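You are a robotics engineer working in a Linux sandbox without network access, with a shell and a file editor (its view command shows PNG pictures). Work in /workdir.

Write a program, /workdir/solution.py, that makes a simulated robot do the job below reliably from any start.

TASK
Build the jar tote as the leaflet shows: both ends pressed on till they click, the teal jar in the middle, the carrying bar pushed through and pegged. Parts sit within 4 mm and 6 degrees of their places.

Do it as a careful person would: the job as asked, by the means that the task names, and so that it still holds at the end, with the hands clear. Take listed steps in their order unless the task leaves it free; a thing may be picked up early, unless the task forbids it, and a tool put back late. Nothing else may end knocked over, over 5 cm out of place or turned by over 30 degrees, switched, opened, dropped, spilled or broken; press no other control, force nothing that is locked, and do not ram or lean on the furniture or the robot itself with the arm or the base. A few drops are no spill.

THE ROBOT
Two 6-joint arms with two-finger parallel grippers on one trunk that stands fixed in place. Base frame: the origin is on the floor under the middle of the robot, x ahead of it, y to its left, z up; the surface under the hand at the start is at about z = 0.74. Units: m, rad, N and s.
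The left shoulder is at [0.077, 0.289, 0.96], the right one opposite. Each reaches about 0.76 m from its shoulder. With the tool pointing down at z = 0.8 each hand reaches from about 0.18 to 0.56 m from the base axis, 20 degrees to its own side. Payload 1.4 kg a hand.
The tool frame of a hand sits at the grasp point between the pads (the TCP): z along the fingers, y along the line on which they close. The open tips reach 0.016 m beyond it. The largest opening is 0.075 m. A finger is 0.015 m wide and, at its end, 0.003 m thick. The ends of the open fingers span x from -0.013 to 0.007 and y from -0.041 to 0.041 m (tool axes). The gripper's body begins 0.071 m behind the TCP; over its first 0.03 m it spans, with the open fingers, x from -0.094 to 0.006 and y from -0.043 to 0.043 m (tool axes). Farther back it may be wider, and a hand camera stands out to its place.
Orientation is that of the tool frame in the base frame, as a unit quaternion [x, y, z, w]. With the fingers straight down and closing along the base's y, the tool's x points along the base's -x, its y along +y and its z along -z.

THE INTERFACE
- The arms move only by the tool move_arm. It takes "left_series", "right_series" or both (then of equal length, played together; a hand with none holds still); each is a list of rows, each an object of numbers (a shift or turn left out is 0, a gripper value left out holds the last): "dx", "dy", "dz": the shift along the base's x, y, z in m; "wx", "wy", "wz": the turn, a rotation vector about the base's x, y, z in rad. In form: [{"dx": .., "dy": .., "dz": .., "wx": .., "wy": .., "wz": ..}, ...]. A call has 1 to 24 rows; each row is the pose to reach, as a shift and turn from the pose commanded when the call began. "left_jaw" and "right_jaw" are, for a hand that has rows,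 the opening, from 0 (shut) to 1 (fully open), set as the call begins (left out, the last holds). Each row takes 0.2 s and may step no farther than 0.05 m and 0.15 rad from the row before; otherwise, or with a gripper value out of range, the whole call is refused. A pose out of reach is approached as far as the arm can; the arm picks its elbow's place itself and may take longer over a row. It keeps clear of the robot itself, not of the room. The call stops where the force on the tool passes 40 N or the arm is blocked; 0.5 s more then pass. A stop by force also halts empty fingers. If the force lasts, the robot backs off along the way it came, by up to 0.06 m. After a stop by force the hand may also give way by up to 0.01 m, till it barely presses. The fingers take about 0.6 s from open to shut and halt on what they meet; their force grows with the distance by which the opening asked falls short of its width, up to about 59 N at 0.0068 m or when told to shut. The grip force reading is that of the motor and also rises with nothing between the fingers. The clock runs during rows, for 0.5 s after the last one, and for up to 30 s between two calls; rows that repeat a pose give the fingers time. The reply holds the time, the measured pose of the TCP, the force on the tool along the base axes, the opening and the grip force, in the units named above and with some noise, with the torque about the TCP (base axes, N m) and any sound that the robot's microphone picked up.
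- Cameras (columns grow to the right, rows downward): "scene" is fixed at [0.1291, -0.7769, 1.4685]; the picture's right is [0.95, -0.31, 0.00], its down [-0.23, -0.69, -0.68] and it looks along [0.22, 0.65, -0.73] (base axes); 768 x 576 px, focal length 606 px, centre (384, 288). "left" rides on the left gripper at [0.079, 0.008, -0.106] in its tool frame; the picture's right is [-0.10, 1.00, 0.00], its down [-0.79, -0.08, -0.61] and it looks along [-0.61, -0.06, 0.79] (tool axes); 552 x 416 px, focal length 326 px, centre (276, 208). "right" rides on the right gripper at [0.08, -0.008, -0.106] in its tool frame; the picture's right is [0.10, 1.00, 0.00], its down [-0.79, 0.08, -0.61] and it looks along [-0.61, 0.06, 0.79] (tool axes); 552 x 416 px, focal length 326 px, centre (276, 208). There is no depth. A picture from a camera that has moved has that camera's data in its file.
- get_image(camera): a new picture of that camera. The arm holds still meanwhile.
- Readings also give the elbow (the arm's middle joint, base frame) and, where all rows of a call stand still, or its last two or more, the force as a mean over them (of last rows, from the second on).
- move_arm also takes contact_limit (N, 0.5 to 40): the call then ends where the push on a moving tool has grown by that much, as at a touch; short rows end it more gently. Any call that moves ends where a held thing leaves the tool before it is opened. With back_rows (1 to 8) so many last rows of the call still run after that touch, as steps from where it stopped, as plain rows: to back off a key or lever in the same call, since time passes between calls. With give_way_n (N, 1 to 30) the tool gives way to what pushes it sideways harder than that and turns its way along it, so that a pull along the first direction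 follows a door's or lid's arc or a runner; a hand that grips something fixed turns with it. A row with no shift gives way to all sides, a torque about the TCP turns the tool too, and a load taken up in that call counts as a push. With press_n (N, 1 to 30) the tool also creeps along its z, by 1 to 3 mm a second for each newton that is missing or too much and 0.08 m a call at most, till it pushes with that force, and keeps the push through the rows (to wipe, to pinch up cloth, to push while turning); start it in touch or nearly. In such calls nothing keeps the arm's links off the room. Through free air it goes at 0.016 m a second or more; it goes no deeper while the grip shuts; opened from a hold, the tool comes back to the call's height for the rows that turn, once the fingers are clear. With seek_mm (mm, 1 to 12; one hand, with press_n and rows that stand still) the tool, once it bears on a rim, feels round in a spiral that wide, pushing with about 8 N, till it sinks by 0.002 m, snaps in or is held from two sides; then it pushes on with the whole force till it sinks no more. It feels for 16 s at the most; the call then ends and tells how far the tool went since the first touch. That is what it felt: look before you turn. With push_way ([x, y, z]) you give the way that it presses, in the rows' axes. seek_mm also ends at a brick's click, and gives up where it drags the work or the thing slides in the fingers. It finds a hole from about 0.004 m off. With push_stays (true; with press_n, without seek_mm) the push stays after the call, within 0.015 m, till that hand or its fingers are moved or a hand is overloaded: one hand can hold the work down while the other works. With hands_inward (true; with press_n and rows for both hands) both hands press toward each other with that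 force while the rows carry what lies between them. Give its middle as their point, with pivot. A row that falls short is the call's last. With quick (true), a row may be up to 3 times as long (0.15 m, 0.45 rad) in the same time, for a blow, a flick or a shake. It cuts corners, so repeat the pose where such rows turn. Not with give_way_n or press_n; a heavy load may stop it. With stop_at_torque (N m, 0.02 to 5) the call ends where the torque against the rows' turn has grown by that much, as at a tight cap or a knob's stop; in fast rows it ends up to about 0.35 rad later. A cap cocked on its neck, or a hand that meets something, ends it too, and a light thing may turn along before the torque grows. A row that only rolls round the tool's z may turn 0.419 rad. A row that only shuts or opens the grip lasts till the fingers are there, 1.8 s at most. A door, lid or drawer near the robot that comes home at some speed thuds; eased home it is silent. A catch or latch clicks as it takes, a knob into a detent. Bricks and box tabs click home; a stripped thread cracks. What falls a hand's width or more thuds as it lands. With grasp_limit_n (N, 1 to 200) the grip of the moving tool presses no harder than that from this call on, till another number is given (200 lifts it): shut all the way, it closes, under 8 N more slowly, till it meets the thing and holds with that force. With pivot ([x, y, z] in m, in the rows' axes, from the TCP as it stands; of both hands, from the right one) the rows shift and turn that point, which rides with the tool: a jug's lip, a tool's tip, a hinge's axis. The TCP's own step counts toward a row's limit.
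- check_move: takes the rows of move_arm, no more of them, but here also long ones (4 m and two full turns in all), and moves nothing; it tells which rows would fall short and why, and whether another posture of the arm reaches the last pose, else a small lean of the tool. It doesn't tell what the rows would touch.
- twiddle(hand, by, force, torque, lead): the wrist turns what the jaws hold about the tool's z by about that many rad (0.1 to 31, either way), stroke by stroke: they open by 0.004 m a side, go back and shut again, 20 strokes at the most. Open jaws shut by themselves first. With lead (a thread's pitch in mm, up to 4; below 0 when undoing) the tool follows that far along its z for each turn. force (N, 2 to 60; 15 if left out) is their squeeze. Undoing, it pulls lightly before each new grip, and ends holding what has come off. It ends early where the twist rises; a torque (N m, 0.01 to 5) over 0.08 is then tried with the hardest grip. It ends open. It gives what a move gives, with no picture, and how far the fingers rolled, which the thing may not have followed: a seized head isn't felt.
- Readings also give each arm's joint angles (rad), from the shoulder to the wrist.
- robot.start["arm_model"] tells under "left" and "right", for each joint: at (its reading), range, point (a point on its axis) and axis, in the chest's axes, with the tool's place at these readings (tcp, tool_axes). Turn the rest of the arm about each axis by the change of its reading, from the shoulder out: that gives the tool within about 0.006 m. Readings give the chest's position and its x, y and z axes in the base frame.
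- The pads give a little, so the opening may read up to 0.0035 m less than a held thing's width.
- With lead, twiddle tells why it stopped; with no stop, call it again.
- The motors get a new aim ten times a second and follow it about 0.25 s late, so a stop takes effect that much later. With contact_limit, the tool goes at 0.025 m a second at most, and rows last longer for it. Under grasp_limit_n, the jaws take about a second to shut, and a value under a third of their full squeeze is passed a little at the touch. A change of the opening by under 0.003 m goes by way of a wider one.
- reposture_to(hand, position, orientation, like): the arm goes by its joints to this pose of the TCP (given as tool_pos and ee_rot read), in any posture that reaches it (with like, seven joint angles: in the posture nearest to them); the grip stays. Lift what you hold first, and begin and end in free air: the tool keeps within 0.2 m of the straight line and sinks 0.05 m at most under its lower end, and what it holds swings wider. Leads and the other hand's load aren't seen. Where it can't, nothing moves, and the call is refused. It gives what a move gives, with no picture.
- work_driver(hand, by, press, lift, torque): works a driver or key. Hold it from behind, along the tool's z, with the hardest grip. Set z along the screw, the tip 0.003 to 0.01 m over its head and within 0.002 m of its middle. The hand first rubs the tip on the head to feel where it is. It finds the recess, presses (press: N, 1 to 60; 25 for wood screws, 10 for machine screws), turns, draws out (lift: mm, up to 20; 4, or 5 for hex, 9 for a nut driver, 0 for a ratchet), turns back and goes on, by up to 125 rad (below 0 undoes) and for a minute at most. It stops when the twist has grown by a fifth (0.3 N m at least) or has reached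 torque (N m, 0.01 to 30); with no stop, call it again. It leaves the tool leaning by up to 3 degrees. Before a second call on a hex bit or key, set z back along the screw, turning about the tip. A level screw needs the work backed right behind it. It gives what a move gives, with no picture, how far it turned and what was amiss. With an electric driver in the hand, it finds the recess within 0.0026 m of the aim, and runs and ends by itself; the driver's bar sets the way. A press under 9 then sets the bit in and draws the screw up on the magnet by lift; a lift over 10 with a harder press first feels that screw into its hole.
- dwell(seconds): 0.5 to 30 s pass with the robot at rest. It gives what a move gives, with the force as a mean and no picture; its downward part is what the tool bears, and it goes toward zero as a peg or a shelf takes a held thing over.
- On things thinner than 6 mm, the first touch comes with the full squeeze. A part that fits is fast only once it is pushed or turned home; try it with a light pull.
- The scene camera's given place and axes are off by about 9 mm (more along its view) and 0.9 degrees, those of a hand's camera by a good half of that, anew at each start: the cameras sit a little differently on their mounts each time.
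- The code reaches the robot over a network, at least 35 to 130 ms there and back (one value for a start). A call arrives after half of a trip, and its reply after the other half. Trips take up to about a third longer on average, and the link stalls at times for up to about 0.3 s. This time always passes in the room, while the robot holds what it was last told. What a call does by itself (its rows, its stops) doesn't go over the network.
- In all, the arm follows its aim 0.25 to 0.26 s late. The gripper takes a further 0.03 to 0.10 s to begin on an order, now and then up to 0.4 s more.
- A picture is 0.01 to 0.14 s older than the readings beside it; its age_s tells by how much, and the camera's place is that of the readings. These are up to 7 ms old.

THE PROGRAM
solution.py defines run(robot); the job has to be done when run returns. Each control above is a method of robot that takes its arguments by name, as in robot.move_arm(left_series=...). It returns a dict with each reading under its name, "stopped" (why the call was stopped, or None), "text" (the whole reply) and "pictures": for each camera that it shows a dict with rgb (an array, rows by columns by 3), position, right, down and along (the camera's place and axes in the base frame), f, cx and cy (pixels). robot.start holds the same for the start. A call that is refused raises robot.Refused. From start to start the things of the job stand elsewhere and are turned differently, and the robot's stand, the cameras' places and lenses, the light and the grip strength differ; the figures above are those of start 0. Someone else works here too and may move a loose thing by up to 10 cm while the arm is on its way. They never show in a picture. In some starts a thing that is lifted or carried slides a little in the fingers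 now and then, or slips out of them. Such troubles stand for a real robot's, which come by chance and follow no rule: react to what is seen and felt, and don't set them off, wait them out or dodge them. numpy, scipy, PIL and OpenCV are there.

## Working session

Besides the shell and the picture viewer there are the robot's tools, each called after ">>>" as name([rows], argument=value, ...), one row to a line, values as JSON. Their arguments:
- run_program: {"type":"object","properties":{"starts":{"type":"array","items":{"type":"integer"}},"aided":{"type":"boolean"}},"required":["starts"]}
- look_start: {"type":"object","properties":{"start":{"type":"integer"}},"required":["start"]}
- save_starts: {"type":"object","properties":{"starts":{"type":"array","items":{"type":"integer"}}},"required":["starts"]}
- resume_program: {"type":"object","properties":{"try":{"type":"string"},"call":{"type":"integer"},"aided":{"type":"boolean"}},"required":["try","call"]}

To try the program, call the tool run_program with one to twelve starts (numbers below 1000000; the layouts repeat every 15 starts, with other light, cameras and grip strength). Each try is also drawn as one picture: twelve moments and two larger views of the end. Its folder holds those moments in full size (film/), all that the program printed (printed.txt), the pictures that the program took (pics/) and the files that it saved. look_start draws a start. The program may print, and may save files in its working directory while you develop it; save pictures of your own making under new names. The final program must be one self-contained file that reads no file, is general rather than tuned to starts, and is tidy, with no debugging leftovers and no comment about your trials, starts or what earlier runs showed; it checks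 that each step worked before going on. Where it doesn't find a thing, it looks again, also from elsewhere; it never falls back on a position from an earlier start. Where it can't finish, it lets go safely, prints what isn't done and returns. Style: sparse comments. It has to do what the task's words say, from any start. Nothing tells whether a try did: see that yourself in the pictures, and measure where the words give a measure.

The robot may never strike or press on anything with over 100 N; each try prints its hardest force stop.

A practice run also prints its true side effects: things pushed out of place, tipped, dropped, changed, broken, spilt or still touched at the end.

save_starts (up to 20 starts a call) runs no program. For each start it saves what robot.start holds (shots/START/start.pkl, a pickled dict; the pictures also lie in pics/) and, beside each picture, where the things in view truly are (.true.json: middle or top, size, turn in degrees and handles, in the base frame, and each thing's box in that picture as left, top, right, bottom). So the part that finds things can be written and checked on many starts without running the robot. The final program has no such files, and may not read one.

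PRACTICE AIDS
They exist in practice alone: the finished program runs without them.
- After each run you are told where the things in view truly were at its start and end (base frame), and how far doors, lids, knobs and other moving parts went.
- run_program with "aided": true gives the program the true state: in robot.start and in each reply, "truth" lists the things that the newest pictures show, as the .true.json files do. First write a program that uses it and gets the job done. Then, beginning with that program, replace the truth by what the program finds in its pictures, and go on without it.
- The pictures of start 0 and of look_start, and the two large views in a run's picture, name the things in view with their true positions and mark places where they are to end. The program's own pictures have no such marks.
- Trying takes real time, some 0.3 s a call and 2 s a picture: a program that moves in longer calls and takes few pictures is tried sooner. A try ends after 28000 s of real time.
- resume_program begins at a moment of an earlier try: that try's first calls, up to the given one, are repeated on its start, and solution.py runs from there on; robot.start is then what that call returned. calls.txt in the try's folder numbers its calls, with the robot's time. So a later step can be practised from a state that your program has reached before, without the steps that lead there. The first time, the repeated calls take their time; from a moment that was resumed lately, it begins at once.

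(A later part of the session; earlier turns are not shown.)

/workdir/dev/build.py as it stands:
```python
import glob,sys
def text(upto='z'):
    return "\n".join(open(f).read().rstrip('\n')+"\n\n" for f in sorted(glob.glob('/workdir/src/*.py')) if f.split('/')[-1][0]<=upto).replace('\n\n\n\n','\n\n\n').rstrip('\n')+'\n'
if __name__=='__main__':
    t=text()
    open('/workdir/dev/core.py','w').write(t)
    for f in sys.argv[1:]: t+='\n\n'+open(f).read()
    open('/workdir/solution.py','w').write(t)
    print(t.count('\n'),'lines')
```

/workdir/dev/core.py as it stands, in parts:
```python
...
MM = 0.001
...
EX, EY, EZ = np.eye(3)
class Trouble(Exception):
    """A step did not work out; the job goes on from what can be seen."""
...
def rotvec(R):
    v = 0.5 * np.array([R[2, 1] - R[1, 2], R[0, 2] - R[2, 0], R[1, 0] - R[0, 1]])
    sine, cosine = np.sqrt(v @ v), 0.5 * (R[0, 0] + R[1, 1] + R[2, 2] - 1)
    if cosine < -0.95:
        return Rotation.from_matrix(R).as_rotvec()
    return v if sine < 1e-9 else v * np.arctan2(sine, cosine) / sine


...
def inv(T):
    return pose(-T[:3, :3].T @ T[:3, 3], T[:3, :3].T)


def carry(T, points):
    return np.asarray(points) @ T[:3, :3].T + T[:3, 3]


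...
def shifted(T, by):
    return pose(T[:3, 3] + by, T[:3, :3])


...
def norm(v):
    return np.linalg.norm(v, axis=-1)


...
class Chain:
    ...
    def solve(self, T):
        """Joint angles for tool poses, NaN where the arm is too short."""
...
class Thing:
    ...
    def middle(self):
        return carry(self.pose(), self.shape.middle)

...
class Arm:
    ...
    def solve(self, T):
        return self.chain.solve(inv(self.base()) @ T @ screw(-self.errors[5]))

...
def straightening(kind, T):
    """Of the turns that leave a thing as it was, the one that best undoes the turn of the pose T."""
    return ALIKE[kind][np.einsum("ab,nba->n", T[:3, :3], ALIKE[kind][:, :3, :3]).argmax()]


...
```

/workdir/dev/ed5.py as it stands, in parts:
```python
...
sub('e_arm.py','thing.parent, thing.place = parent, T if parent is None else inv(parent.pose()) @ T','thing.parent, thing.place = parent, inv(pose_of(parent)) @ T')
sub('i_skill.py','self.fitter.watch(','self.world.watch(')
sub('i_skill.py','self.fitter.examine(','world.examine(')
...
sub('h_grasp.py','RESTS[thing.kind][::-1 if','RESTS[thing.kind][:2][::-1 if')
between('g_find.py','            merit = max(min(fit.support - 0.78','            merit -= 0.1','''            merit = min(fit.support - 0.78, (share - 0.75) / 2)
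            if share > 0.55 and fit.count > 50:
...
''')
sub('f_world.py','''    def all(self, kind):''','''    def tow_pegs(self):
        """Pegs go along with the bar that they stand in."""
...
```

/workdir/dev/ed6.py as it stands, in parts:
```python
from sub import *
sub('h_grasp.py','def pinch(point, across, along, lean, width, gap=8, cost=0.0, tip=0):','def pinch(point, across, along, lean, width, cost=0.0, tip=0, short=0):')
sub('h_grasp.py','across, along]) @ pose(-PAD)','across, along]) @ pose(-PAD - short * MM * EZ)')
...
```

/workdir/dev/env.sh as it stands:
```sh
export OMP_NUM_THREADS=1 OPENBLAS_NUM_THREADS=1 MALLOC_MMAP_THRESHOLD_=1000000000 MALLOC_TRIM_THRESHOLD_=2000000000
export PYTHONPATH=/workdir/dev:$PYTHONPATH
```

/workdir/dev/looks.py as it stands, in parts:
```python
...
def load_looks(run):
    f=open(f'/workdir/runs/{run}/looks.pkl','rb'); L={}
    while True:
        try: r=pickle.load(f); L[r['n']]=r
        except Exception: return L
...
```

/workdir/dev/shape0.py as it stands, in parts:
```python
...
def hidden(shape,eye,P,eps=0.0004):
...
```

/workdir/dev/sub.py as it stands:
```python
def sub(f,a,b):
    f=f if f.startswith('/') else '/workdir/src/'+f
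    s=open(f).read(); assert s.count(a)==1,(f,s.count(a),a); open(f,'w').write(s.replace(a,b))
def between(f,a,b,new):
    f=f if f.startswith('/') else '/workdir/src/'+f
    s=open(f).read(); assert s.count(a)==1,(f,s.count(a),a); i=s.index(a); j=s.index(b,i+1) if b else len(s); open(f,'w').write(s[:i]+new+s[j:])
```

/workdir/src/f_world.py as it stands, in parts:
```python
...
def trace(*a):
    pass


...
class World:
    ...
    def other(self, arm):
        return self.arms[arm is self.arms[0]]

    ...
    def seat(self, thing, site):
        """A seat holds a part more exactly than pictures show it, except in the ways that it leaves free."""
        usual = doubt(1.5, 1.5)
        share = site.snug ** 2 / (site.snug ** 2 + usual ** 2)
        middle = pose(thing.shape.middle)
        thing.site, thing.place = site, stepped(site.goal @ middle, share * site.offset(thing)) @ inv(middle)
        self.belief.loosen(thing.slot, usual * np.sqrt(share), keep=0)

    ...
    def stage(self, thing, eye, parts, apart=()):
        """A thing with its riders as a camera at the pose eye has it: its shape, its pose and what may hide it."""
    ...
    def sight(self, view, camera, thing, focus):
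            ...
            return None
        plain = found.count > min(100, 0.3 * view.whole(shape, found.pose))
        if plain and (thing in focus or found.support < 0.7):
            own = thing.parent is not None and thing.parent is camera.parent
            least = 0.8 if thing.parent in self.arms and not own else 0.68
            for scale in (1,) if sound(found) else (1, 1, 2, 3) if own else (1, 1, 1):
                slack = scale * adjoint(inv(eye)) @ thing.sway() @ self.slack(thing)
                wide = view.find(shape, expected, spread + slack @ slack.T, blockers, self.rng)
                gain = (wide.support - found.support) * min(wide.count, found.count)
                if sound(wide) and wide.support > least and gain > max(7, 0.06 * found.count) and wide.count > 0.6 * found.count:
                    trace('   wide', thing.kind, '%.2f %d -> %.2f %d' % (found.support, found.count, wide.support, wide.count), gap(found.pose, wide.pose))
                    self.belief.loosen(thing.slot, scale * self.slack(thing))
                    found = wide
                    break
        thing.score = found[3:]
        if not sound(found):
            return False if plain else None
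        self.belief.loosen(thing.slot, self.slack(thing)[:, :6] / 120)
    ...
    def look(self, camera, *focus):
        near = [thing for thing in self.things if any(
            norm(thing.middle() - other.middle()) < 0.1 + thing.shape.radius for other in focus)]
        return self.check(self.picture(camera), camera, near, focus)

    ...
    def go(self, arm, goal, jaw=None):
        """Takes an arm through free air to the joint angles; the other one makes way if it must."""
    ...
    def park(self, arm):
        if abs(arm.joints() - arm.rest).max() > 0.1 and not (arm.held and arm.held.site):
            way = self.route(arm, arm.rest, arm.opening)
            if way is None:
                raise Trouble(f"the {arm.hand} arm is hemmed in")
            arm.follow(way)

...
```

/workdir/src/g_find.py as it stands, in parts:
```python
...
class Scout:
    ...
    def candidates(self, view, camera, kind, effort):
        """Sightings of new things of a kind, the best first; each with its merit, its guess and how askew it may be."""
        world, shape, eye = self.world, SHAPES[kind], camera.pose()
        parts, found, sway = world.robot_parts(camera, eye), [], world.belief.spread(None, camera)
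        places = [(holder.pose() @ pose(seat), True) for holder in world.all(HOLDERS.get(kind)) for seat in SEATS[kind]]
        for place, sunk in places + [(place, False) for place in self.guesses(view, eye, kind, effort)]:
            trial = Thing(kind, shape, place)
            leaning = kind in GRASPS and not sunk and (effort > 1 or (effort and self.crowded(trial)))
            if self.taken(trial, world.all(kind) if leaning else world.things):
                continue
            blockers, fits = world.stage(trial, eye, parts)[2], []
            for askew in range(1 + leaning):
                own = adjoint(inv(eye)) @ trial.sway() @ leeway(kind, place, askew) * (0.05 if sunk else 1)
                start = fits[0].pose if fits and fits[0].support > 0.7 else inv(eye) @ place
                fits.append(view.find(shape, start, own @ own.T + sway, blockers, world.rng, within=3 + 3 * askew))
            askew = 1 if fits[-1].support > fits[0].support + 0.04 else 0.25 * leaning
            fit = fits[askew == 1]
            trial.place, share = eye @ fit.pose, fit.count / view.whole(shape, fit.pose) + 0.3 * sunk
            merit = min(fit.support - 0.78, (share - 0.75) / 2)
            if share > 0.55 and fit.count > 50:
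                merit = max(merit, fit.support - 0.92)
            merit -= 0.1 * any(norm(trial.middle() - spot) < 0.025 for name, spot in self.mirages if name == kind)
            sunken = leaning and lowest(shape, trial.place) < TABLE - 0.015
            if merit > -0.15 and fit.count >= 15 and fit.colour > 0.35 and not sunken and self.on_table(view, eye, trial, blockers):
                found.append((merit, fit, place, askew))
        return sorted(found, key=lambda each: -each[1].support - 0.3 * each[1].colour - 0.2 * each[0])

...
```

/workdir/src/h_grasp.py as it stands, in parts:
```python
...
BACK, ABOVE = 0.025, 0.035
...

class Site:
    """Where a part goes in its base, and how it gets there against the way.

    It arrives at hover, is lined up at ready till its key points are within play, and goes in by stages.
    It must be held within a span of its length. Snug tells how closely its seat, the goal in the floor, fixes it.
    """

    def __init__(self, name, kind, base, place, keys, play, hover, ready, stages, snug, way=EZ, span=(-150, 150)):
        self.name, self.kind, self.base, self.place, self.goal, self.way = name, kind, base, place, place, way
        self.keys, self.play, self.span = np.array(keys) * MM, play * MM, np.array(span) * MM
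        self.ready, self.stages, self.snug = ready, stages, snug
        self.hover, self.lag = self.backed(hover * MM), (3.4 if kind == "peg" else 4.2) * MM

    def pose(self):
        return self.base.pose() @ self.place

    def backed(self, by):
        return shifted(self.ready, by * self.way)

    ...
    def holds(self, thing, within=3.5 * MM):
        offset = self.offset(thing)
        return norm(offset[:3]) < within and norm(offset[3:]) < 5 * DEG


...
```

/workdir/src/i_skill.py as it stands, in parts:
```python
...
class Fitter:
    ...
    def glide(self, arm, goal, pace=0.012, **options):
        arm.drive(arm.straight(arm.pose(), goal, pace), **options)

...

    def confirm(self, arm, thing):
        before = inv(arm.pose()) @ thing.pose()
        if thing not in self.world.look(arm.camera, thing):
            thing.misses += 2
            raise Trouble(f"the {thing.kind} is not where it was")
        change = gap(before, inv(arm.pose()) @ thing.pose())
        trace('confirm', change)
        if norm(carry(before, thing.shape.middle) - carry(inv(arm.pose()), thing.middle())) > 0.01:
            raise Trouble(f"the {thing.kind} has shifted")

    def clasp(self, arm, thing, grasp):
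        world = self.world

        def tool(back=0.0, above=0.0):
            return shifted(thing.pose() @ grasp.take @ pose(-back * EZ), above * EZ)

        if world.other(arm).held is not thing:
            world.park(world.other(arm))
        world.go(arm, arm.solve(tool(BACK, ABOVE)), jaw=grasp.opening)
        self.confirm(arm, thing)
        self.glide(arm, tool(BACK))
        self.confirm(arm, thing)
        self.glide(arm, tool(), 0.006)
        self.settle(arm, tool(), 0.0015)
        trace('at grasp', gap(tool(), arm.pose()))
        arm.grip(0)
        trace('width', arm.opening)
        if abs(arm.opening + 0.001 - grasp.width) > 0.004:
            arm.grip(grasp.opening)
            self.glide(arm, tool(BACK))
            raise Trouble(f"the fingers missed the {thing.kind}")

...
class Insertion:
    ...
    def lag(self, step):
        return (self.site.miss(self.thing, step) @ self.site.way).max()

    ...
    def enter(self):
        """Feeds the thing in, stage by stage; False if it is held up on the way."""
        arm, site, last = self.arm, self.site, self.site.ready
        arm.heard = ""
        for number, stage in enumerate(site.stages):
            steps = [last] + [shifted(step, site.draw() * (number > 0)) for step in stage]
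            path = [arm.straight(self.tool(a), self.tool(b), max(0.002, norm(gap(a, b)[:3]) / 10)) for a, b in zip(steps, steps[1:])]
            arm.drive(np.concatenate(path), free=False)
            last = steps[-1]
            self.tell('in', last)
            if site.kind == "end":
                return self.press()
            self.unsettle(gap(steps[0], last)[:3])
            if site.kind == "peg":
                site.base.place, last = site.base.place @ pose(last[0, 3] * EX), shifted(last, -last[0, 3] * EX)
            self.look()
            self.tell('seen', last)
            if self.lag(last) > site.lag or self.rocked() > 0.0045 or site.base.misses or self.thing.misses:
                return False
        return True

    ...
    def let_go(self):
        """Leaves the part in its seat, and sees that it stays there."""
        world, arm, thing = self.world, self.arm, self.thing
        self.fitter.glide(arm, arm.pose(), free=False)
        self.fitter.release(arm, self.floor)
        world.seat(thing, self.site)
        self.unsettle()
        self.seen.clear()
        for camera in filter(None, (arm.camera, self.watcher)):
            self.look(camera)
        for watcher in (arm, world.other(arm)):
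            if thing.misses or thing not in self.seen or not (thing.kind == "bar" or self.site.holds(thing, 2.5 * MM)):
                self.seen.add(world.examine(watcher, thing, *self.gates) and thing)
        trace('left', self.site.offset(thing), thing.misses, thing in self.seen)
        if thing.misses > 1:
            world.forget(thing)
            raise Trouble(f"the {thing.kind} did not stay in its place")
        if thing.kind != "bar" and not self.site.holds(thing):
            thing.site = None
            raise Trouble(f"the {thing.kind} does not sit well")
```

```bash
cd /workdir/dev; python - <<'EOF'
from sub import *
sub('g_find.py','''            askew = 1 if fits[-1].support > fits[0].support + 0.04 else 0.25 * leaning
            fit = fits[askew == 1]
''','''            fit, askew = (fits[-1], 1) if fits[-1].support > fits[0].support + 0.04 else (fits[0], 0.25 * leaning)
''')
EOF
python build.py; cd ../runs; awk -F'[][ ]' '$2>=175 && $2<=240' 030_start9/live.txt | cut -c1-220; echo; cat 030_start2/live.txt | cut -c1-200
```

```text
2504 lines
[175 t326 c41]    in [[-0.1, -0.0, -2.7], [-0.1, -0.5, -2.4]] tilt [0.  0.1 0.1] sd 0.65  F [ 1.  -1.5  0.2]
[176 t326 c42] look left flo+*0.94/0.6/426 sla+*0.87/0.8/138 sla+0.95/0.8/22
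[176 t326 c42]    seen [[-0.5, -0.3, -3.1], [-0.5, -0.3, -3.3]] tilt [-0.1 -0.1 -0. ] sd 0.41  F [ 1.  -1.5  0.2]
[178 t332 c42]    in [[-1.2, 0.6, 0.9], [-1.2, 1.0, 2.8]] tilt [ 0.4  0.5 -0.1] sd 0.82  F [-0.8  0.3 -0.8]
[179 t332 c43] look left flo+*0.90/0.6/421 sla+*0.91/0.8/127
[179 t332 c43]    seen [[-1.2, 0.7, 1.5], [-1.2, 1.1, 2.8]] tilt [ 0.4  0.4 -0.1] sd 0.41  F [-0.8  0.3 -0.8]
[180 t336 c43]    in [[1.0, 1.0, 2.0], [1.0, 1.8, 1.6]] tilt [ 0.6 -0.1 -0.2] sd 0.64  F [-0.2 -1.2  2.3]
[181 t336 c43] look left flo+*0.93/0.5/423 sla+*0.78/0.7/113
[181 t336 c43]    seen [[0.4, 0.3, 2.2], [0.4, 1.0, 1.3]] tilt [ 0.4 -0.2 -0.2] sd 0.39  F [-0.2 -1.2  2.3]
[185 t342 c44] look left flo+*0.93/0.5/508 sla+*1.01/0.9/98
[185 t342 c44] left [-0.1  0.3  0.   0.1 -0.   0.1] 0 True
[185 t342 c44] == checkpoint 9
[185 t342 c52] plan upper slat 4.729 left [15.  0. 14.] [ 0.17  0.   -0.98] tip 0
[188 t359 c53] look left flo+0.78/0.8/335 sta+0.66/0.9/471 sla+*0.96/0.8/177
[188 t359 c53] confirm [ 0.  -0.2  0.3 -0.2 -0.  -0.1]
[190 t361 c54] look left flo+0.72/0.8/367 sta-0.47/1.0/346 sla+*1.01/0.9/184
[190 t361 c54] confirm [ 0.   0.2  0.2 -0.  -0.  -0.2]
[191 t364 c54] at grasp [ 0.2  0.4 -1.1  0.1 -0.  -0.2]
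[192 t366 c54] width 0.0111
[194 t368 c54] look left flo+0.74/0.8/300 sta+0.56/1.0/441 sla+*0.96/0.7/130
[194 t368 c54] hold [ 1.4  0.  -1.1 -0.1  0.2 -0. ]
[194 t368 c54] == checkpoint 10
[194 t368 c59] regrasp 6.022 1.049 150
[197 t382 c60]    wide slat 0.44 131 -> 1.03 128 [ 0.7  0.2 13.8 -5.6  0.2  0.1]
[197 t382 c60] look left flo+0.85/0.6/334 sla+*1.03/0.9/128
[201 t388 c60] look left flo+0.86/0.7/418 sla+*0.94/0.9/189
[201 t388 c60] == checkpoint 11
[201 t388 c61] plan upper slat 1.002 right [-45.   0.  14.] [ 0.  0. -1.] tip 0
[206 t405 c62] look right flo+0.92/0.7/466 sla+*1.00/0.8/200
[206 t405 c62] confirm [ 4.7 -0.5  1.8  0.1 -1.  -0. ]
[208 t408 c62] look right flo+0.94/0.8/325 sla+*0.85/0.9/214
[208 t408 c62] confirm [-0.1  0.7  0.8  0.2 -0.2  0. ]
[209 t410 c62] at grasp [-0.5 -0.5  0.  -0.4  0.1 -0.2]
[210 t412 c62] width 0.0112
[212 t415 c63] look right flo+0.94/0.7/389 sla+*0.98/0.9/155
[212 t415 c63] hold [-0.6 -0.4 -0.1  0.3  1.1  0.3]
[212 t415 c63] == checkpoint 12
[215 t423 c64] look right flo+*0.93/0.5/494 bar+0.98/1.0/29 sla+*0.83/0.8/158
[215 t423 c64]    hover [[0.9, -1.8, -0.4], [0.8, -1.1, -1.9]] tilt [ 0.3 -0.4 -0.2] sd 0.49  F [-1.9 -0.1  0.9]
[217 t425 c64] look right flo+*0.93/0.5/491 bar+1.04/0.9/30 sla+*0.84/0.8/157
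[217 t425 c64]    high [[1.5, 0.9, -2.2], [1.3, 1.6, -4.1]] tilt [ 0.1 -0.5 -0.2] sd 0.45  F [1.1 0.6 1. ]
[218 t427 c64]    near [[-0.3, 0.9, -0.3], [-0.3, 1.2, -0.3]] tilt [ 0.  -0.  -0.1] sd 0.68  F [-0.9 -0.6  1.1]
[219 t427 c65] look right flo+*0.93/0.5/483 bar+1.04/0.9/24 sla+*0.86/0.8/160
[219 t427 c65]    seen [[-0.1, 0.7, -0.1], [-0.1, 0.8, -0.7]] tilt [-0.  -0.2 -0. ] sd 0.42  F [-0.9 -0.6  1.1]
[220 t431 c65]    in [[-1.9, 0.4, 1.8], [-1.8, 2.8, 3.2]] tilt [ 0.3  0.4 -0.7] sd 0.76  F [0.6 1.3 1.5]
[221 t431 c65]    wide slat 0.81 152 -> 0.89 152 [-0.2 -0.7  0.1  1.3  0.   0. ]
[221 t431 c66] look right flo+*0.92/0.5/425 bar+1.05/0.5/20 sla+*0.89/0.8/152
[221 t431 c66]    seen [[-0.6, 0.6, 3.6], [-0.9, 3.6, 0.5]] tilt [ 0.3 -0.8 -0.8] sd 0.89  F [0.6 1.3 1.5]
[223 t439 c66]    in [[-1.0, 0.8, 0.0], [-0.9, 1.6, 2.7]] tilt [ 0.1  0.7 -0.2] sd 0.98  F [-2.1 -2.  -0.5]
[224 t439 c66]    wide slat 0.86 137 -> 0.95 139 [-0.  -1.2 -0.1  1.2 -0.1 -0.2]
[224 t439 c66] look right flo+*0.92/0.5/407 bar+1.05/0.9/29 sla+*0.95/0.9/139
[224 t439 c66]    seen [[0.2, 0.7, 2.8], [0.3, 0.6, -2.8]] tilt [ 0.6 -1.5  0.1] sd 1.72  F [-2.1 -2.  -0.5]
[225 t443 c66]    in [[0.9, 0.8, 6.0], [0.9, 1.3, 6.8]] tilt [ 0.3  0.2 -0.2] sd 1.74  F [ 1.1 -1.   3.1]
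[226 t443 c67] look right flo+*0.86/0.4/368 bar+1.05/0.5/23 sla+*0.97/0.9/120
[226 t443 c67]    seen [[0.7, 0.5, 5.5], [0.7, 0.7, 8.2]] tilt [ 0.6  0.7 -0.1] sd 1.55  F [ 1.1 -1.   3.1]
[228 t447 c68] look right flo-*0.32/0.4/482 bar+0.98/0.9/46 sla+*0.79/0.9/162
[229 t447 c69] look right flo-*0.32/0.4/469 bar+0.97/0.9/45 sla+*0.82/0.9/161
[229 t447 c70] watch 65 [0.87 0.89 1.   1.03]
[232 t458 c71] look left flo-*0.36/0.4/560 bar+0.86/0.4/96 sla+*0.83/0.8/84
[232 t458 c71]    view [[12.5, 0.3, -13.6], [11.9, 1.0, -27.1]] tilt [ 0.4 -3.6 -0.2] sd 1.41  F [-0.4 -0.1 -7. ]
[232 t458 c72] watch 91 [0.71 0.75 0.77 0.79]
[235 t466 c73] look left flo-*0.49/0.6/543 sla+*0.98/1.0/40
[235 t466 c73]    view [[12.0, 0.3, -14.1], [11.5, 1.1, -26.2]] tilt [ 0.5 -3.2 -0.2] sd 1.40  F [-0.4 -0.1 -7. ]
[235 t466 c74] watch 77 [0.44 0.65 0.83 0.89]
[238 t474 c75] look left flo-*0.49/0.7/384 bar+0.86/0.5/59 sla+*0.93/0.9/107
[238 t474 c75]    view [[11.8, 0.6, -14.1], [11.3, 1.2, -25.7]] tilt [ 0.6 -3.1 -0.2] sd 1.40  F [-0.4 -0.1 -7. ]
[238 t474 c75] TROUBLE the floor is not where it was
[238 t474 c75] == checkpoint 13
[238 t474 c75] lost floor [ 0.42 -0.08  0.75]

[3 t8 c2] found floor [ 0.41 -0.06  0.75] [ 0. -0.  1.] 0.91 0.64 361 merit 0.10 0
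[3 t8 c3] found slat [0.28 0.18 0.75] [-0. -0.  1.] 0.88 0.82 106 merit 0.10 0
[3 t8 c3] found bar [ 0.46 -0.23  0.75] [-0.  0.  1.] 1.03 0.90 118 merit 0.11 0
[3 t8 c3] found jar [ 0.42 -0.3   0.77] [-0.  0.  1.] 0.95 0.86 82 merit 0.03 0
[5 t13 c4] look right flo+0.95/0.7/276 sla+*0.91/0.8/125 bar+*1.04/0.9/52
[5 t13 c5] found slat [ 0.6  -0.04  0.75] [ 0. -0.  1.] 0.93 0.90 134 merit 0.12 0
[5 t13 c5] found slat [0.42 0.22 0.75] [-0. -0.  1.] 0.93 0.84 102 merit 0.11 0
[5 t13 c5] found slat [ 0.52 -0.05  0.75] [-0. -0.  1.] 0.91 0.90 151 merit 0.12 0
[7 t17 c6] found teal jar [ 0.32 -0.3   0.77] [ 0. -0.  1.] 0.93 0.74 96 merit 0.12 0
[7 t17 c7] found jar [ 0.5  -0.34  0.77] [0. 0. 1.] 1.01 0.94 64 merit 0.09 0
[7 t17 c7] found peg [ 0.26 -0.32  0.77] [-0. -0.  1.] 0.95 0.62 36 merit 0.09 0
[8 t17 c8] found full stand [0.54 0.22 0.83] [ 0. -0.  1.] 0.92 0.91 301 merit 0.11 0
[8 t17 c8] found block [ 0.34 -0.4   0.75] [0. 0. 1.] 0.96 0.74 125 merit 0.12 0
[8 t17 c9] found peg [ 0.3  -0.48  0.77] [-0. -0.  1.] 1.00 0.74 57 merit 0.09 0
[27 t52 c13] lacking [] 0.43 (np.float64(0.6650000000000004), np.float64(0.04000000000000048))
[27 t52 c13] == checkpoint 
[27 t52 c13] plan end 0.8713 left [  0.   0. 146.] [ 0.77  0.   -0.64] tip 0
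[29 t57 c13] look left end+*0.97/0.9/77 end+0.87/0.9/138
[29 t57 c13] confirm [-2.3 -0.3  0.7  0.  -0.4 -0.1]
[31 t60 c13] look left end?* end+0.87/1.0/297
[31 t60 c13] TROUBLE the end is not where it was
[31 t60 c13] == checkpoint 0
[31 t60 c13] lost end [0.55 0.18 0.83]
[33 t64 c14] CRASH Traceback (most recent call last):
  File "solution.py", line 16, in run
    if J.advance(): break
       ~~~~~~~~~^^
  File "/workdir/dev/core.py", line 2456, in advance
    self.take_stock()
    ~~~~~~~~~~~~~~~^^
  File "/workdir/dev/core.py", line 2439, in take_stock
    self.scout.search(self.nearest, 3)
    ~~~~~~~~~~~~~~~~~^^^^^^^^^^^^^^^^^
  File "/workdir/dev/core.py", line 1686, in search
    self.scan(camera, 1 + again)
    ~~~~~~~~~^^^^^^^^^^^^^^^^^^^
  File "/workdir/dev/core.py", line 1645, in scan
    self.discover(view, camera, kind, effort, ease)
    ~~~~~~~~~~~~~^^^^^^^^^^^^^^^^^^^^^^^^^^^^^^^^^^
  File "/workdir/dev/core.py", line 1581, in discover
    for merit, sighting, place, askew in self.candidates(view, camera, kind, effort):
                                         ~~~~~~~~~~~~~~~^^^^^^^^^^^^^^^^^^^^^^^^^^^^
  File "/workdir/dev/core.py", line 1555, in candidates
    fit = fits[askew == 1]
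          ~~~~^^^^^^^^^^^^
TypeError: list indices must be integers or slices, not numpy.bool

[34 t69 c14] UNDONE ['end', 'end', 'lower slat', 'lower slat', 'upper slat', 'upper slat', 'jar', 'teal jar', 'jar', "bar's first end", 'peg', 'peg'] troubles 1 MB 151
```

View /workdir/runs/030_start9/film.png

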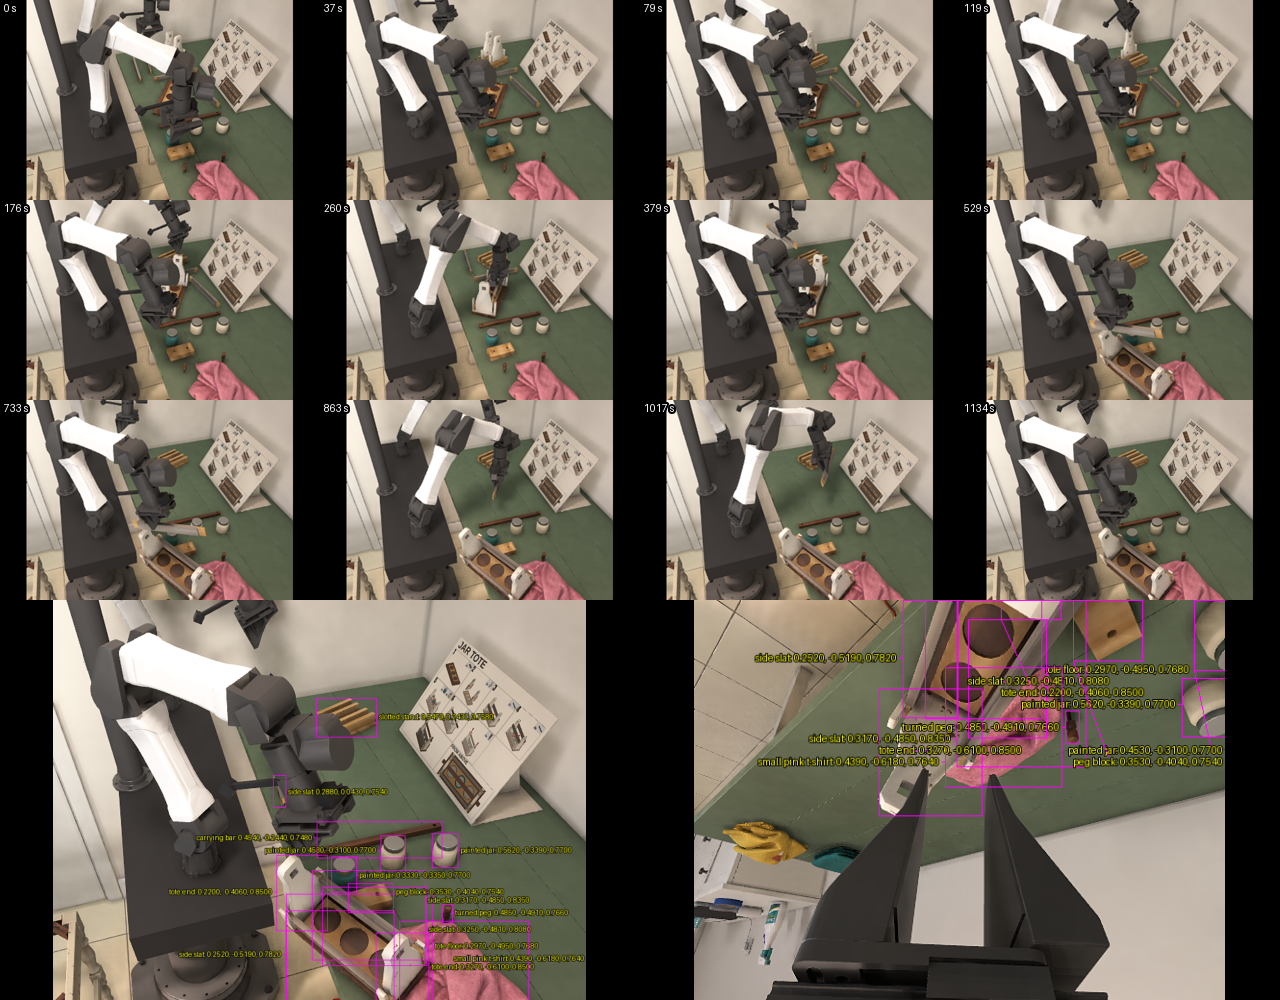

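```bash
cd /workdir/dev; . ./env.sh; cat looks.py | head -50; python looks.py 030_start9 552 219 221 224 226 228 232
```

```text
"looks.py run size n1 n2 ... : overlays of logged looks; n:x,y,half crops"
from dv import *
import sys,glob
def load_looks(run):
    f=open(f'/workdir/runs/{run}/looks.pkl','rb'); L={}
    while True:
        try: r=pickle.load(f); L[r['n']]=r
        except Exception: return L
def pic(r): return dict(rgb=cv2.imdecode(r['jpg'],1),f=r['f'],cx=r['cx'],cy=r['cy'])
def blockers(r,i): return ([(SHAPES[t[0]],t[2],.0007) for j,t in enumerate(r['things']) if j!=i]+[(s,T,.001) for o,T in r['arms'] for s in (fingers(round(o/MM)),PALM)],r['balls'])
def render(r,s=2,plain=False,before=False):
    p=pic(r); v=Lens(p); col={'+':(0,255,255),'-':(0,0,255),'?':(255,0,255),' ':(255,255,0)}
    items=[] if plain else [(SHAPES[t[0]],t[1] if before else t[2],blockers(r,i),col[t[3]]) for i,t in enumerate(r['things'])]
    return draw(p['rgb'],v,items,s,r['cam']!='scene')
if __name__=='__main__':
    L=load_looks(sys.argv[1]); size=int(sys.argv[2]); ims=[]
    for a in sys.argv[3:] or [str(n) for n in L]:
        plain='p' in a; before='b' in a; a=a.replace('p','').replace('b',''); n=int(a.split(':')[0]); r=L[n]
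        if ':' in a:
            x,y,h=map(float,a.split(':')[1].split(',')); s=max(2,int(size/(2*h*552))); im=render(r,s,plain,before); H,W=im.shape[:2]
            im=cv2.getRectSubPix(im,(int(2*h*W),int(1.5*h*W)),(x*W,y*H))
        else: im=render(r,1 if size<500 else 2,plain,before)
        im=cv2.resize(im,(size,size*3//4),interpolation=cv2.INTER_AREA).copy(); cv2.putText(im,f"{n} {r['cam']}",(4,14),0,.45,(0,255,255),1); ims.append(im)
    k=max(1,min(len(ims),1700//size))
    while len(ims)%k: ims.append(ims[0]*0)
    cv2.imwrite('/workdir/dev/m1.png',np.vstack([np.hstack(ims[i:i+k]) for i in range(0,len(ims),k)]))
```

View /workdir/dev/m1.png

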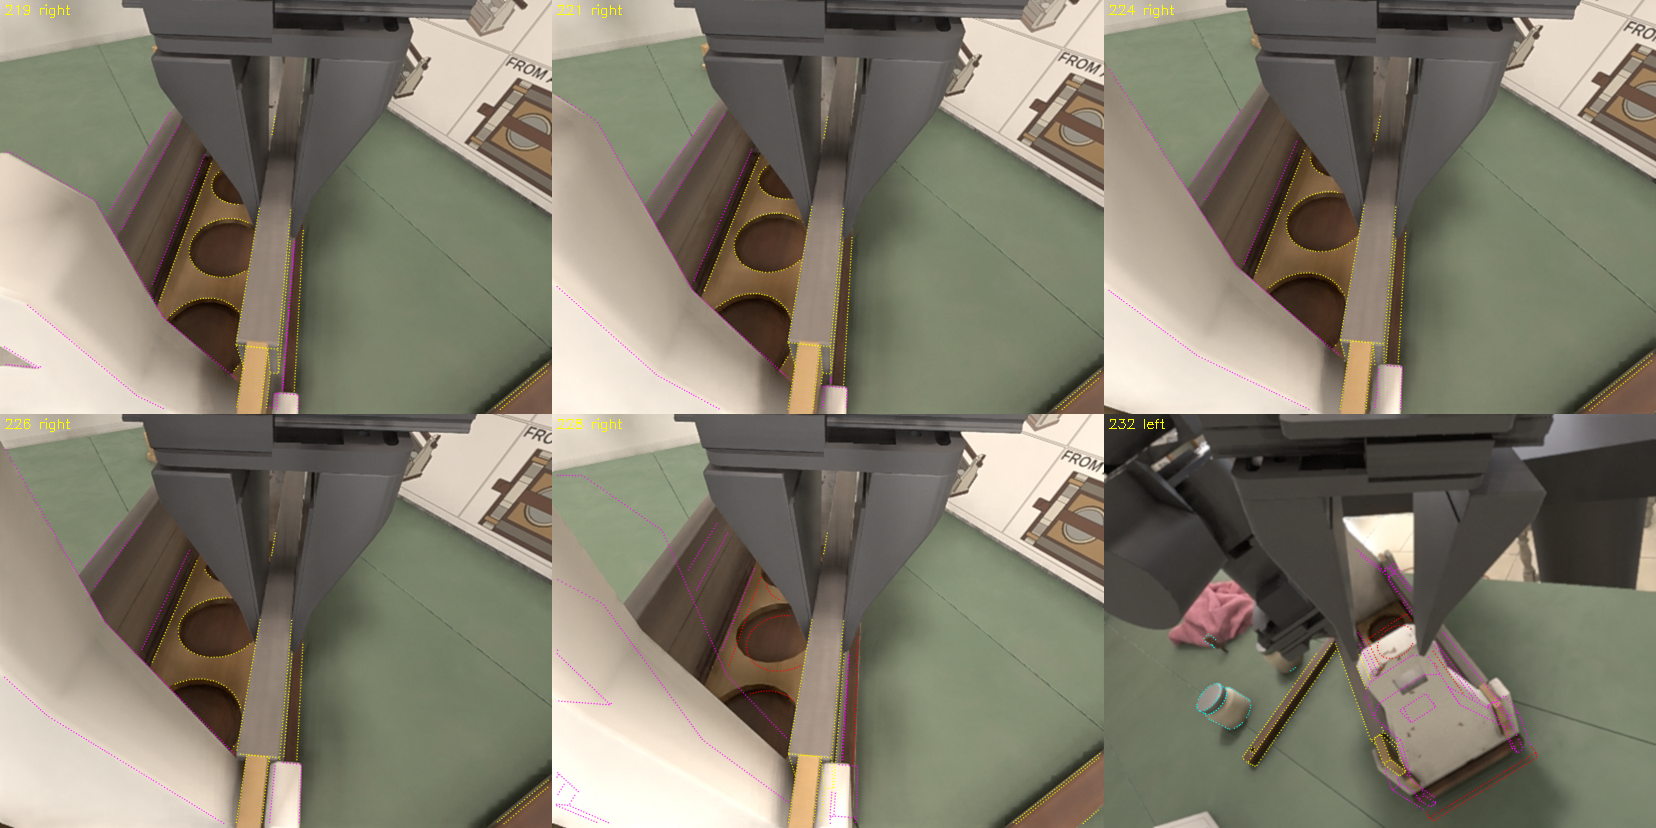

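```bash
cd /workdir/dev; . ./env.sh; python - <<'EOF'
from looks import *
np.set_printoptions(precision=1,suppress=True,linewidth=200)
L=load_looks('030_start9')
for n in (212,215,217,219,221,224,226,228):
    r=L[n]
    fl=[t for t in r['things'] if t[0]=='floor'][0]; sl=[t for t in r['things'] if t[0]=='slat' and t[4]][0]
    rel=inv(fl[2])@sl[2]
    print(n,'belief mid',carry(rel,SHAPES['slat'].middle)/MM,'rot',rotvec(rel[:3,:3]@straightening('slat',rel)[:3,:3])/DEG)
    F=[t for t in r['truth'] if 'floor' in t['name']]
    for t in r['truth']:
        if 'slat' in t['name'] and F:
            f=F[0]; p=rot(-EZ*f['yaw']*DEG)@(np.array(t['centre'])-np.array(f['centre']))/MM+[0,0,11.5]
            if p[2]>55: print('     true',p,t['yaw']-f['yaw'],t.get('tilt'),f.get('tilt'),f['centre'])
print(r['truth'][0])
EOF
```

```text
212 belief mid [ -30.6 -125.2   56.2] rot [-0.2 -0.6 10.9]
     true [ -31.5 -125.8   56.5] 11.0 0 0 [0.423, -0.075, 0.751]
     true [  1.  -43.3  68.5] 180.0 0 0 [0.423, -0.075, 0.751]
215 belief mid [ -1.3  39.6 124.3] rot [ 0.3  3.6 -0.2]
     true [ -1.2  38.3 121.5] 0.0 1 0 [0.423, -0.075, 0.751]
     true [  1.  -43.3  68.5] 180.0 0 0 [0.423, -0.075, 0.751]
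217 belief mid [ -0.7  42.3 116.3] rot [ 0.   3.5 -0.2]
     true [ -0.7  41.  114.5] 0.0 1 0 [0.423, -0.075, 0.751]
     true [  1.  -43.3  68.5] 180.0 0 0 [0.423, -0.075, 0.751]
219 belief mid [ -2.2  41.9 110.1] rot [-0.   3.9 -0. ]
     true [ -2.1  41.3 108.5] 0.0 2 0 [0.423, -0.075, 0.751]
     true [  1.  -43.3  68.5] 180.0 0 0 [0.423, -0.075, 0.751]
221 belief mid [ -2.8  44.1 100. ] rot [ 0.2  4.  -0.3]
     true [-3.8 43.7 98.5] 0.0 3 0 [0.422, -0.075, 0.751]
     true [  0.4 -42.4  68.5] 180.0 0 0 [0.422, -0.075, 0.751]
224 belief mid [ 1.4 43.6 85. ] rot [ 0.6 -1.5  0.1]
     true [ 0.4 43.  85.5] 0.0 0 0 [0.422, -0.075, 0.751]
     true [  0.4 -42.4  68.5] 180.0 0 0 [0.422, -0.075, 0.751]
226 belief mid [ 0.9 43.6 73.8] rot [ 0.6  0.7 -0.1]
     true [ 0.4 43.  73.5] 0.0 2 0 [0.422, -0.075, 0.751]
     true [  0.4 -42.4  68.5] 180.0 0 0 [0.422, -0.075, 0.751]
228 belief mid [  9.8  41.9 100.5] rot [ 0.1  0.5 -0.3]
     true [-0.1 40.2 77.5] 0.0 2 3 [0.417, -0.083, 0.773]
     true [ -0.1 -45.2  66.5] 180.0 3 3 [0.417, -0.083, 0.773]
{'name': 'tote floor', 'centre': [0.417, -0.083, 0.773], 'size': [0.26, 0.11, 0.023], 'yaw': -125.0, 'tilt': 3, 'foot_top_z': [0.758, 0.789]}
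```

```bash
cd /workdir/dev; . ./env.sh; python looks.py 030_start2 552 29 31 31p; cp m1.png m2.png; python - <<'EOF'
from looks import *
L=load_looks('030_start2')
for n in (29,31):
    print(n,[(t['name'],t['centre'],t['yaw'],t['tilt']) for t in L[n]['truth'] if 'end' in t['name'] or 'stand' in t['name']])
EOF
awk -F'[][ ]' '$2>=176 && $2<=201' ../runs/030_start5/live.txt | cut -c1-200; python looks.py 030_start5 552 $(awk -F'[][ ]' '$2>=188 && $2<=201 && /look/ {print $2}' ../runs/030_start5/live.txt)
```

```text
29 [('tote end', [0.53, 0.246, 0.833], -72.0, 0), ('tote end', [0.552, 0.179, 0.833], -72.0, 0), ('slotted stand', [0.541, 0.213, 0.758], -72.0, 0)]
31 [('tote end', [0.53, 0.246, 0.833], -72.0, 0), ('tote end', [0.552, 0.179, 0.833], -72.0, 0), ('slotted stand', [0.541, 0.213, 0.758], -72.0, 0)]
[176 t355 c48] look right flo+*0.80/0.6/325 sla+*0.83/0.8/219
[176 t355 c49] watch 114 [0.39 0.4  0.4  0.4 ]
[179 t363 c49] look left flo+*0.90/0.6/583 bar+0.92/0.6/49 sla+*1.02/1.0/162 sla+1.00/0.9/127
[179 t363 c49]    view [[0.6, 0.6, 0.2], [0.6, 0.3, 0.1]] tilt [ 0.2 -0.   0.1] sd 0.19  F [-0.6 -0.1 -1.3]
[179 t363 c49]    high [[0.6, 0.6, 0.2], [0.6, 0.3, 0.1]] tilt [ 0.2 -0.   0.1] sd 0.19  F [-0.6 -0.1 -1.3]
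[180 t365 c49]    near [[1.6, -2.6, -1.5], [1.7, -2.8, -1.1]] tilt [-0.6  0.1  0.1] sd 0.67  F [ 0.2 -0.5 -0.1]
[182 t368 c49]    near [[-0.9, 1.0, 2.4], [-0.9, 0.6, 2.7]] tilt [-0.   0.1  0.1] sd 0.85  F [ 0.6 -1.4  1.1]
[183 t368 c50] look left flo+*0.90/0.6/576 bar+0.78/0.6/29 sla+*1.02/1.0/163 sla+1.00/0.9/126
[183 t368 c50]    seen [[-0.7, 1.2, 2.4], [-0.7, 1.0, 2.9]] tilt [0.  0.1 0.1] sd 0.30  F [ 0.6 -1.4  1.1]
[184 t373 c50]    in [[-0.1, 0.5, 0.9], [-0.1, -0.3, 0.5]] tilt [-0.1 -0.1  0.2] sd 0.78  F [-0.2  0.5  1.4]
[185 t373 c50] look left flo+*0.91/0.6/485 sla+*0.98/1.0/154 sla+1.01/0.9/127
[185 t373 c50]    seen [[-0.1, 0.4, 1.0], [-0.1, -0.4, 0.8]] tilt [-0.1 -0.   0.2] sd 0.33  F [-0.2  0.5  1.4]
[186 t378 c50]    in [[-1.0, 0.3, 0.7], [-1.0, -0.2, 3.1]] tilt [0.4 0.6 0.1] sd 0.82  F [-2.8 -2.1 -0.9]
[187 t378 c51] look left flo+*0.94/0.6/471 sla+*0.95/0.9/140 sla+1.01/0.9/127
[187 t378 c51]    seen [[-1.0, 0.1, 0.9], [-1.0, -0.4, 3.2]] tilt [0.5 0.6 0.1] sd 0.35  F [-2.8 -2.1 -0.9]
[188 t381 c51]    in [[-0.4, 0.2, 1.1], [-0.4, 0.6, 1.6]] tilt [ 0.1  0.1 -0.1] sd 0.71  F [-0.3 -1.6  2.6]
[189 t381 c51] look left flo+*0.94/0.5/447 sla+*0.96/0.9/86 sla+1.01/0.9/127
[189 t381 c51]    seen [[-0.3, -0.0, 1.0], [-0.3, 0.5, 1.5]] tilt [ 0.1  0.1 -0.1] sd 0.35  F [-0.3 -1.6  2.6]
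[193 t387 c52]    wide slat 0.84 135 -> 0.94 93 [ 0.3 -8.7  0.4  4.7 -0.  -2.8]
[193 t387 c52] look right flo+*0.86/0.6/342 sla+*0.94/0.8/93
[194 t387 c53] look left flo+*0.89/0.5/518 sla+*0.52/0.9/132 sla+1.00/0.9/127
[194 t387 c54] watch 191 [0.59 0.61 0.63 0.64]
[197 t397 c55] look right flo+*0.83/0.6/791 bar+0.77/0.4/27 sla-*0.24/1.0/304 sla+0.90/0.9/60
[197 t397 c56] watch 50 [0.64 0.64 0.66 0.66]
[200 t408 c57] look left flo+*0.88/0.8/597 sla-*0.27/0.8/111 sla+0.98/1.0/69
[200 t408 c57] left [ 0.1 -1.5 -8.9 -3.7 -4.3  0.3] 2 True
[200 t408 c57] TROUBLE the slat did not stay in its place
[200 t408 c57] == checkpoint 9
```

View /workdir/dev/m2.png

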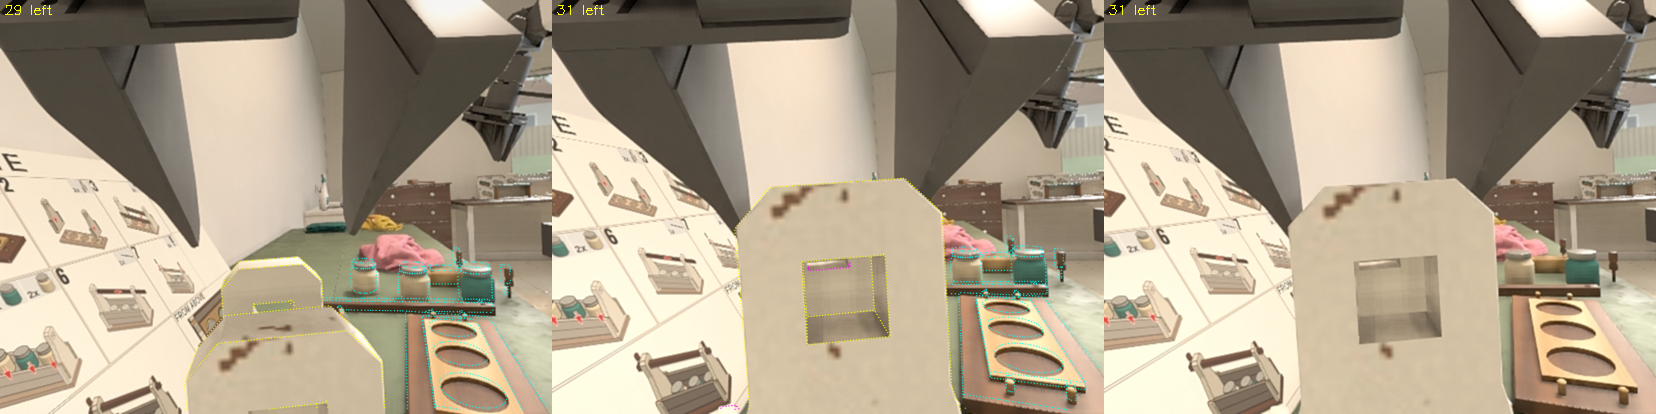

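View /workdir/dev/m1.png

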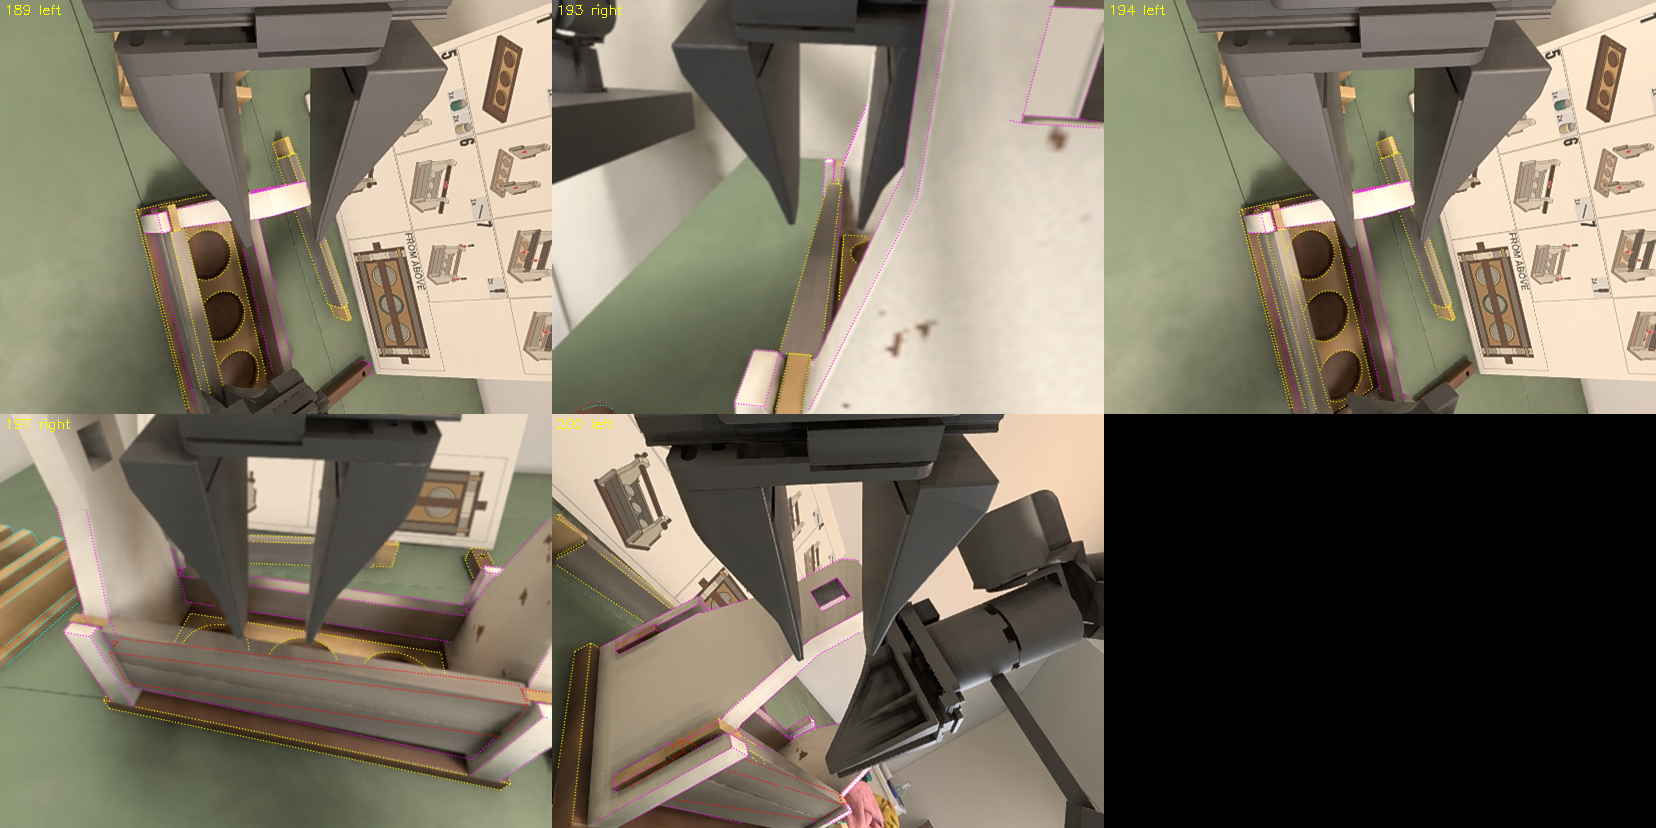

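```bash
cd /workdir/dev; cat > ed7.py <<'EOF'
from sub import *
sub('f_world.py','''                gain = (wide.support - found.support) * min(wide.count, found.count)
''','''                gain = (wide.support - 0.6) * min(wide.count, found.count) - (found.support - 0.6) * found.count
''')
between('i_skill.py','    def confirm(self, arm, thing):','        self.glide(arm, tool(), 0.006)','''    def confirm(self, arm, thing):
        """Whether a hand's camera shows a thing where it is believed to be; None if it is hidden."""
        before, misses = carry(inv(arm.pose()), thing.middle()), thing.misses
        seen = thing in self.world.look(arm.camera, thing)
        trace('confirm', (carry(inv(arm.pose()), thing.middle()) - before) / MM)
        if thing.misses > misses:
            thing.misses += 2
            return False
        return norm(carry(inv(arm.pose()), thing.middle()) - before) < 0.01 if seen else None

    def clasp(self, arm, thing, grasp):
        world = self.world

        def tool(back=0.0, above=0.0):
            return shifted(thing.pose() @ grasp.take @ pose(-back * EZ), above * EZ)

        if world.other(arm).held is not thing:
            world.park(world.other(arm))
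        world.go(arm, arm.solve(tool(BACK, ABOVE)), jaw=grasp.opening)
        hover, looks = arm.pose(), [self.confirm(arm, thing)]
        if False not in looks:
            self.glide(arm, tool(BACK))
            looks.append(self.confirm(arm, thing))
        if False in looks or not any(looks):
            self.glide(arm, hover)
            thing.misses += 2 * (looks == [None, None])
            raise Trouble(f"the {thing.kind} is not where it was")
''')
sub('i_skill.py','''            self.glide(arm, tool(BACK))
            raise Trouble(f"the fingers missed''','''            self.glide(arm, tool(BACK))
            self.glide(arm, hover)
            raise Trouble(f"the fingers missed''')
sub('i_skill.py','''            if thing.misses or thing not in self.seen or not (thing.kind == "bar" or self.site.holds(thing, 2.5 * MM)):
''','''            if thing.misses:
                world.seat(thing, self.site)
            if thing.misses or thing not in self.seen or not (thing.kind == "bar" or self.site.holds(thing, 2.5 * MM)):
''')
# lag allowed by stage
sub('h_grasp.py','''        self.hover, self.lag = self.backed(hover * MM), (3.4 if kind == "peg" else 4.2) * MM
''','''        self.hover, self.lags = self.backed(hover * MM), np.array(LAGS.get(kind, (4.2,) * 3)) * MM
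''')
sub('h_grasp.py','''class Site:
''','''# How far a part may stay behind after each stage. One that is well in drops home by itself; a pull might lift the tote.
LAGS = {"slat": (4.5, 7.5, 40), "peg": (3.4, 5, 12)}


class Site:
''')
sub('i_skill.py','self.lag(last) > site.lag or','self.lag(last) > site.lags[number] or')
EOF
python ed7.py; python build.py; sed -n '/def enter/,/def goes_in/p' ../src/i_skill.py
```

```text
2516 lines
    def enter(self):
        """Feeds the thing in, stage by stage; False if it is held up on the way."""
        arm, site, last = self.arm, self.site, self.site.ready
        arm.heard = ""
        for number, stage in enumerate(site.stages):
            steps = [last] + [shifted(step, site.draw() * (number > 0)) for step in stage]
            path = [arm.straight(self.tool(a), self.tool(b), max(0.002, norm(gap(a, b)[:3]) / 10)) for a, b in zip(steps, steps[1:])]
            arm.drive(np.concatenate(path), free=False)
            last = steps[-1]
            self.tell('in', last)
            if site.kind == "end":
                return self.press()
            self.unsettle(gap(steps[0], last)[:3])
            if site.kind == "peg":
                site.base.place, last = site.base.place @ pose(last[0, 3] * EX), shifted(last, -last[0, 3] * EX)
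            self.look()
            self.tell('seen', last)
            if self.lag(last) > site.lags[number] or self.rocked() > 0.0045 or site.base.misses or self.thing.misses:
                return False
        return True

    def goes_in(self):
```

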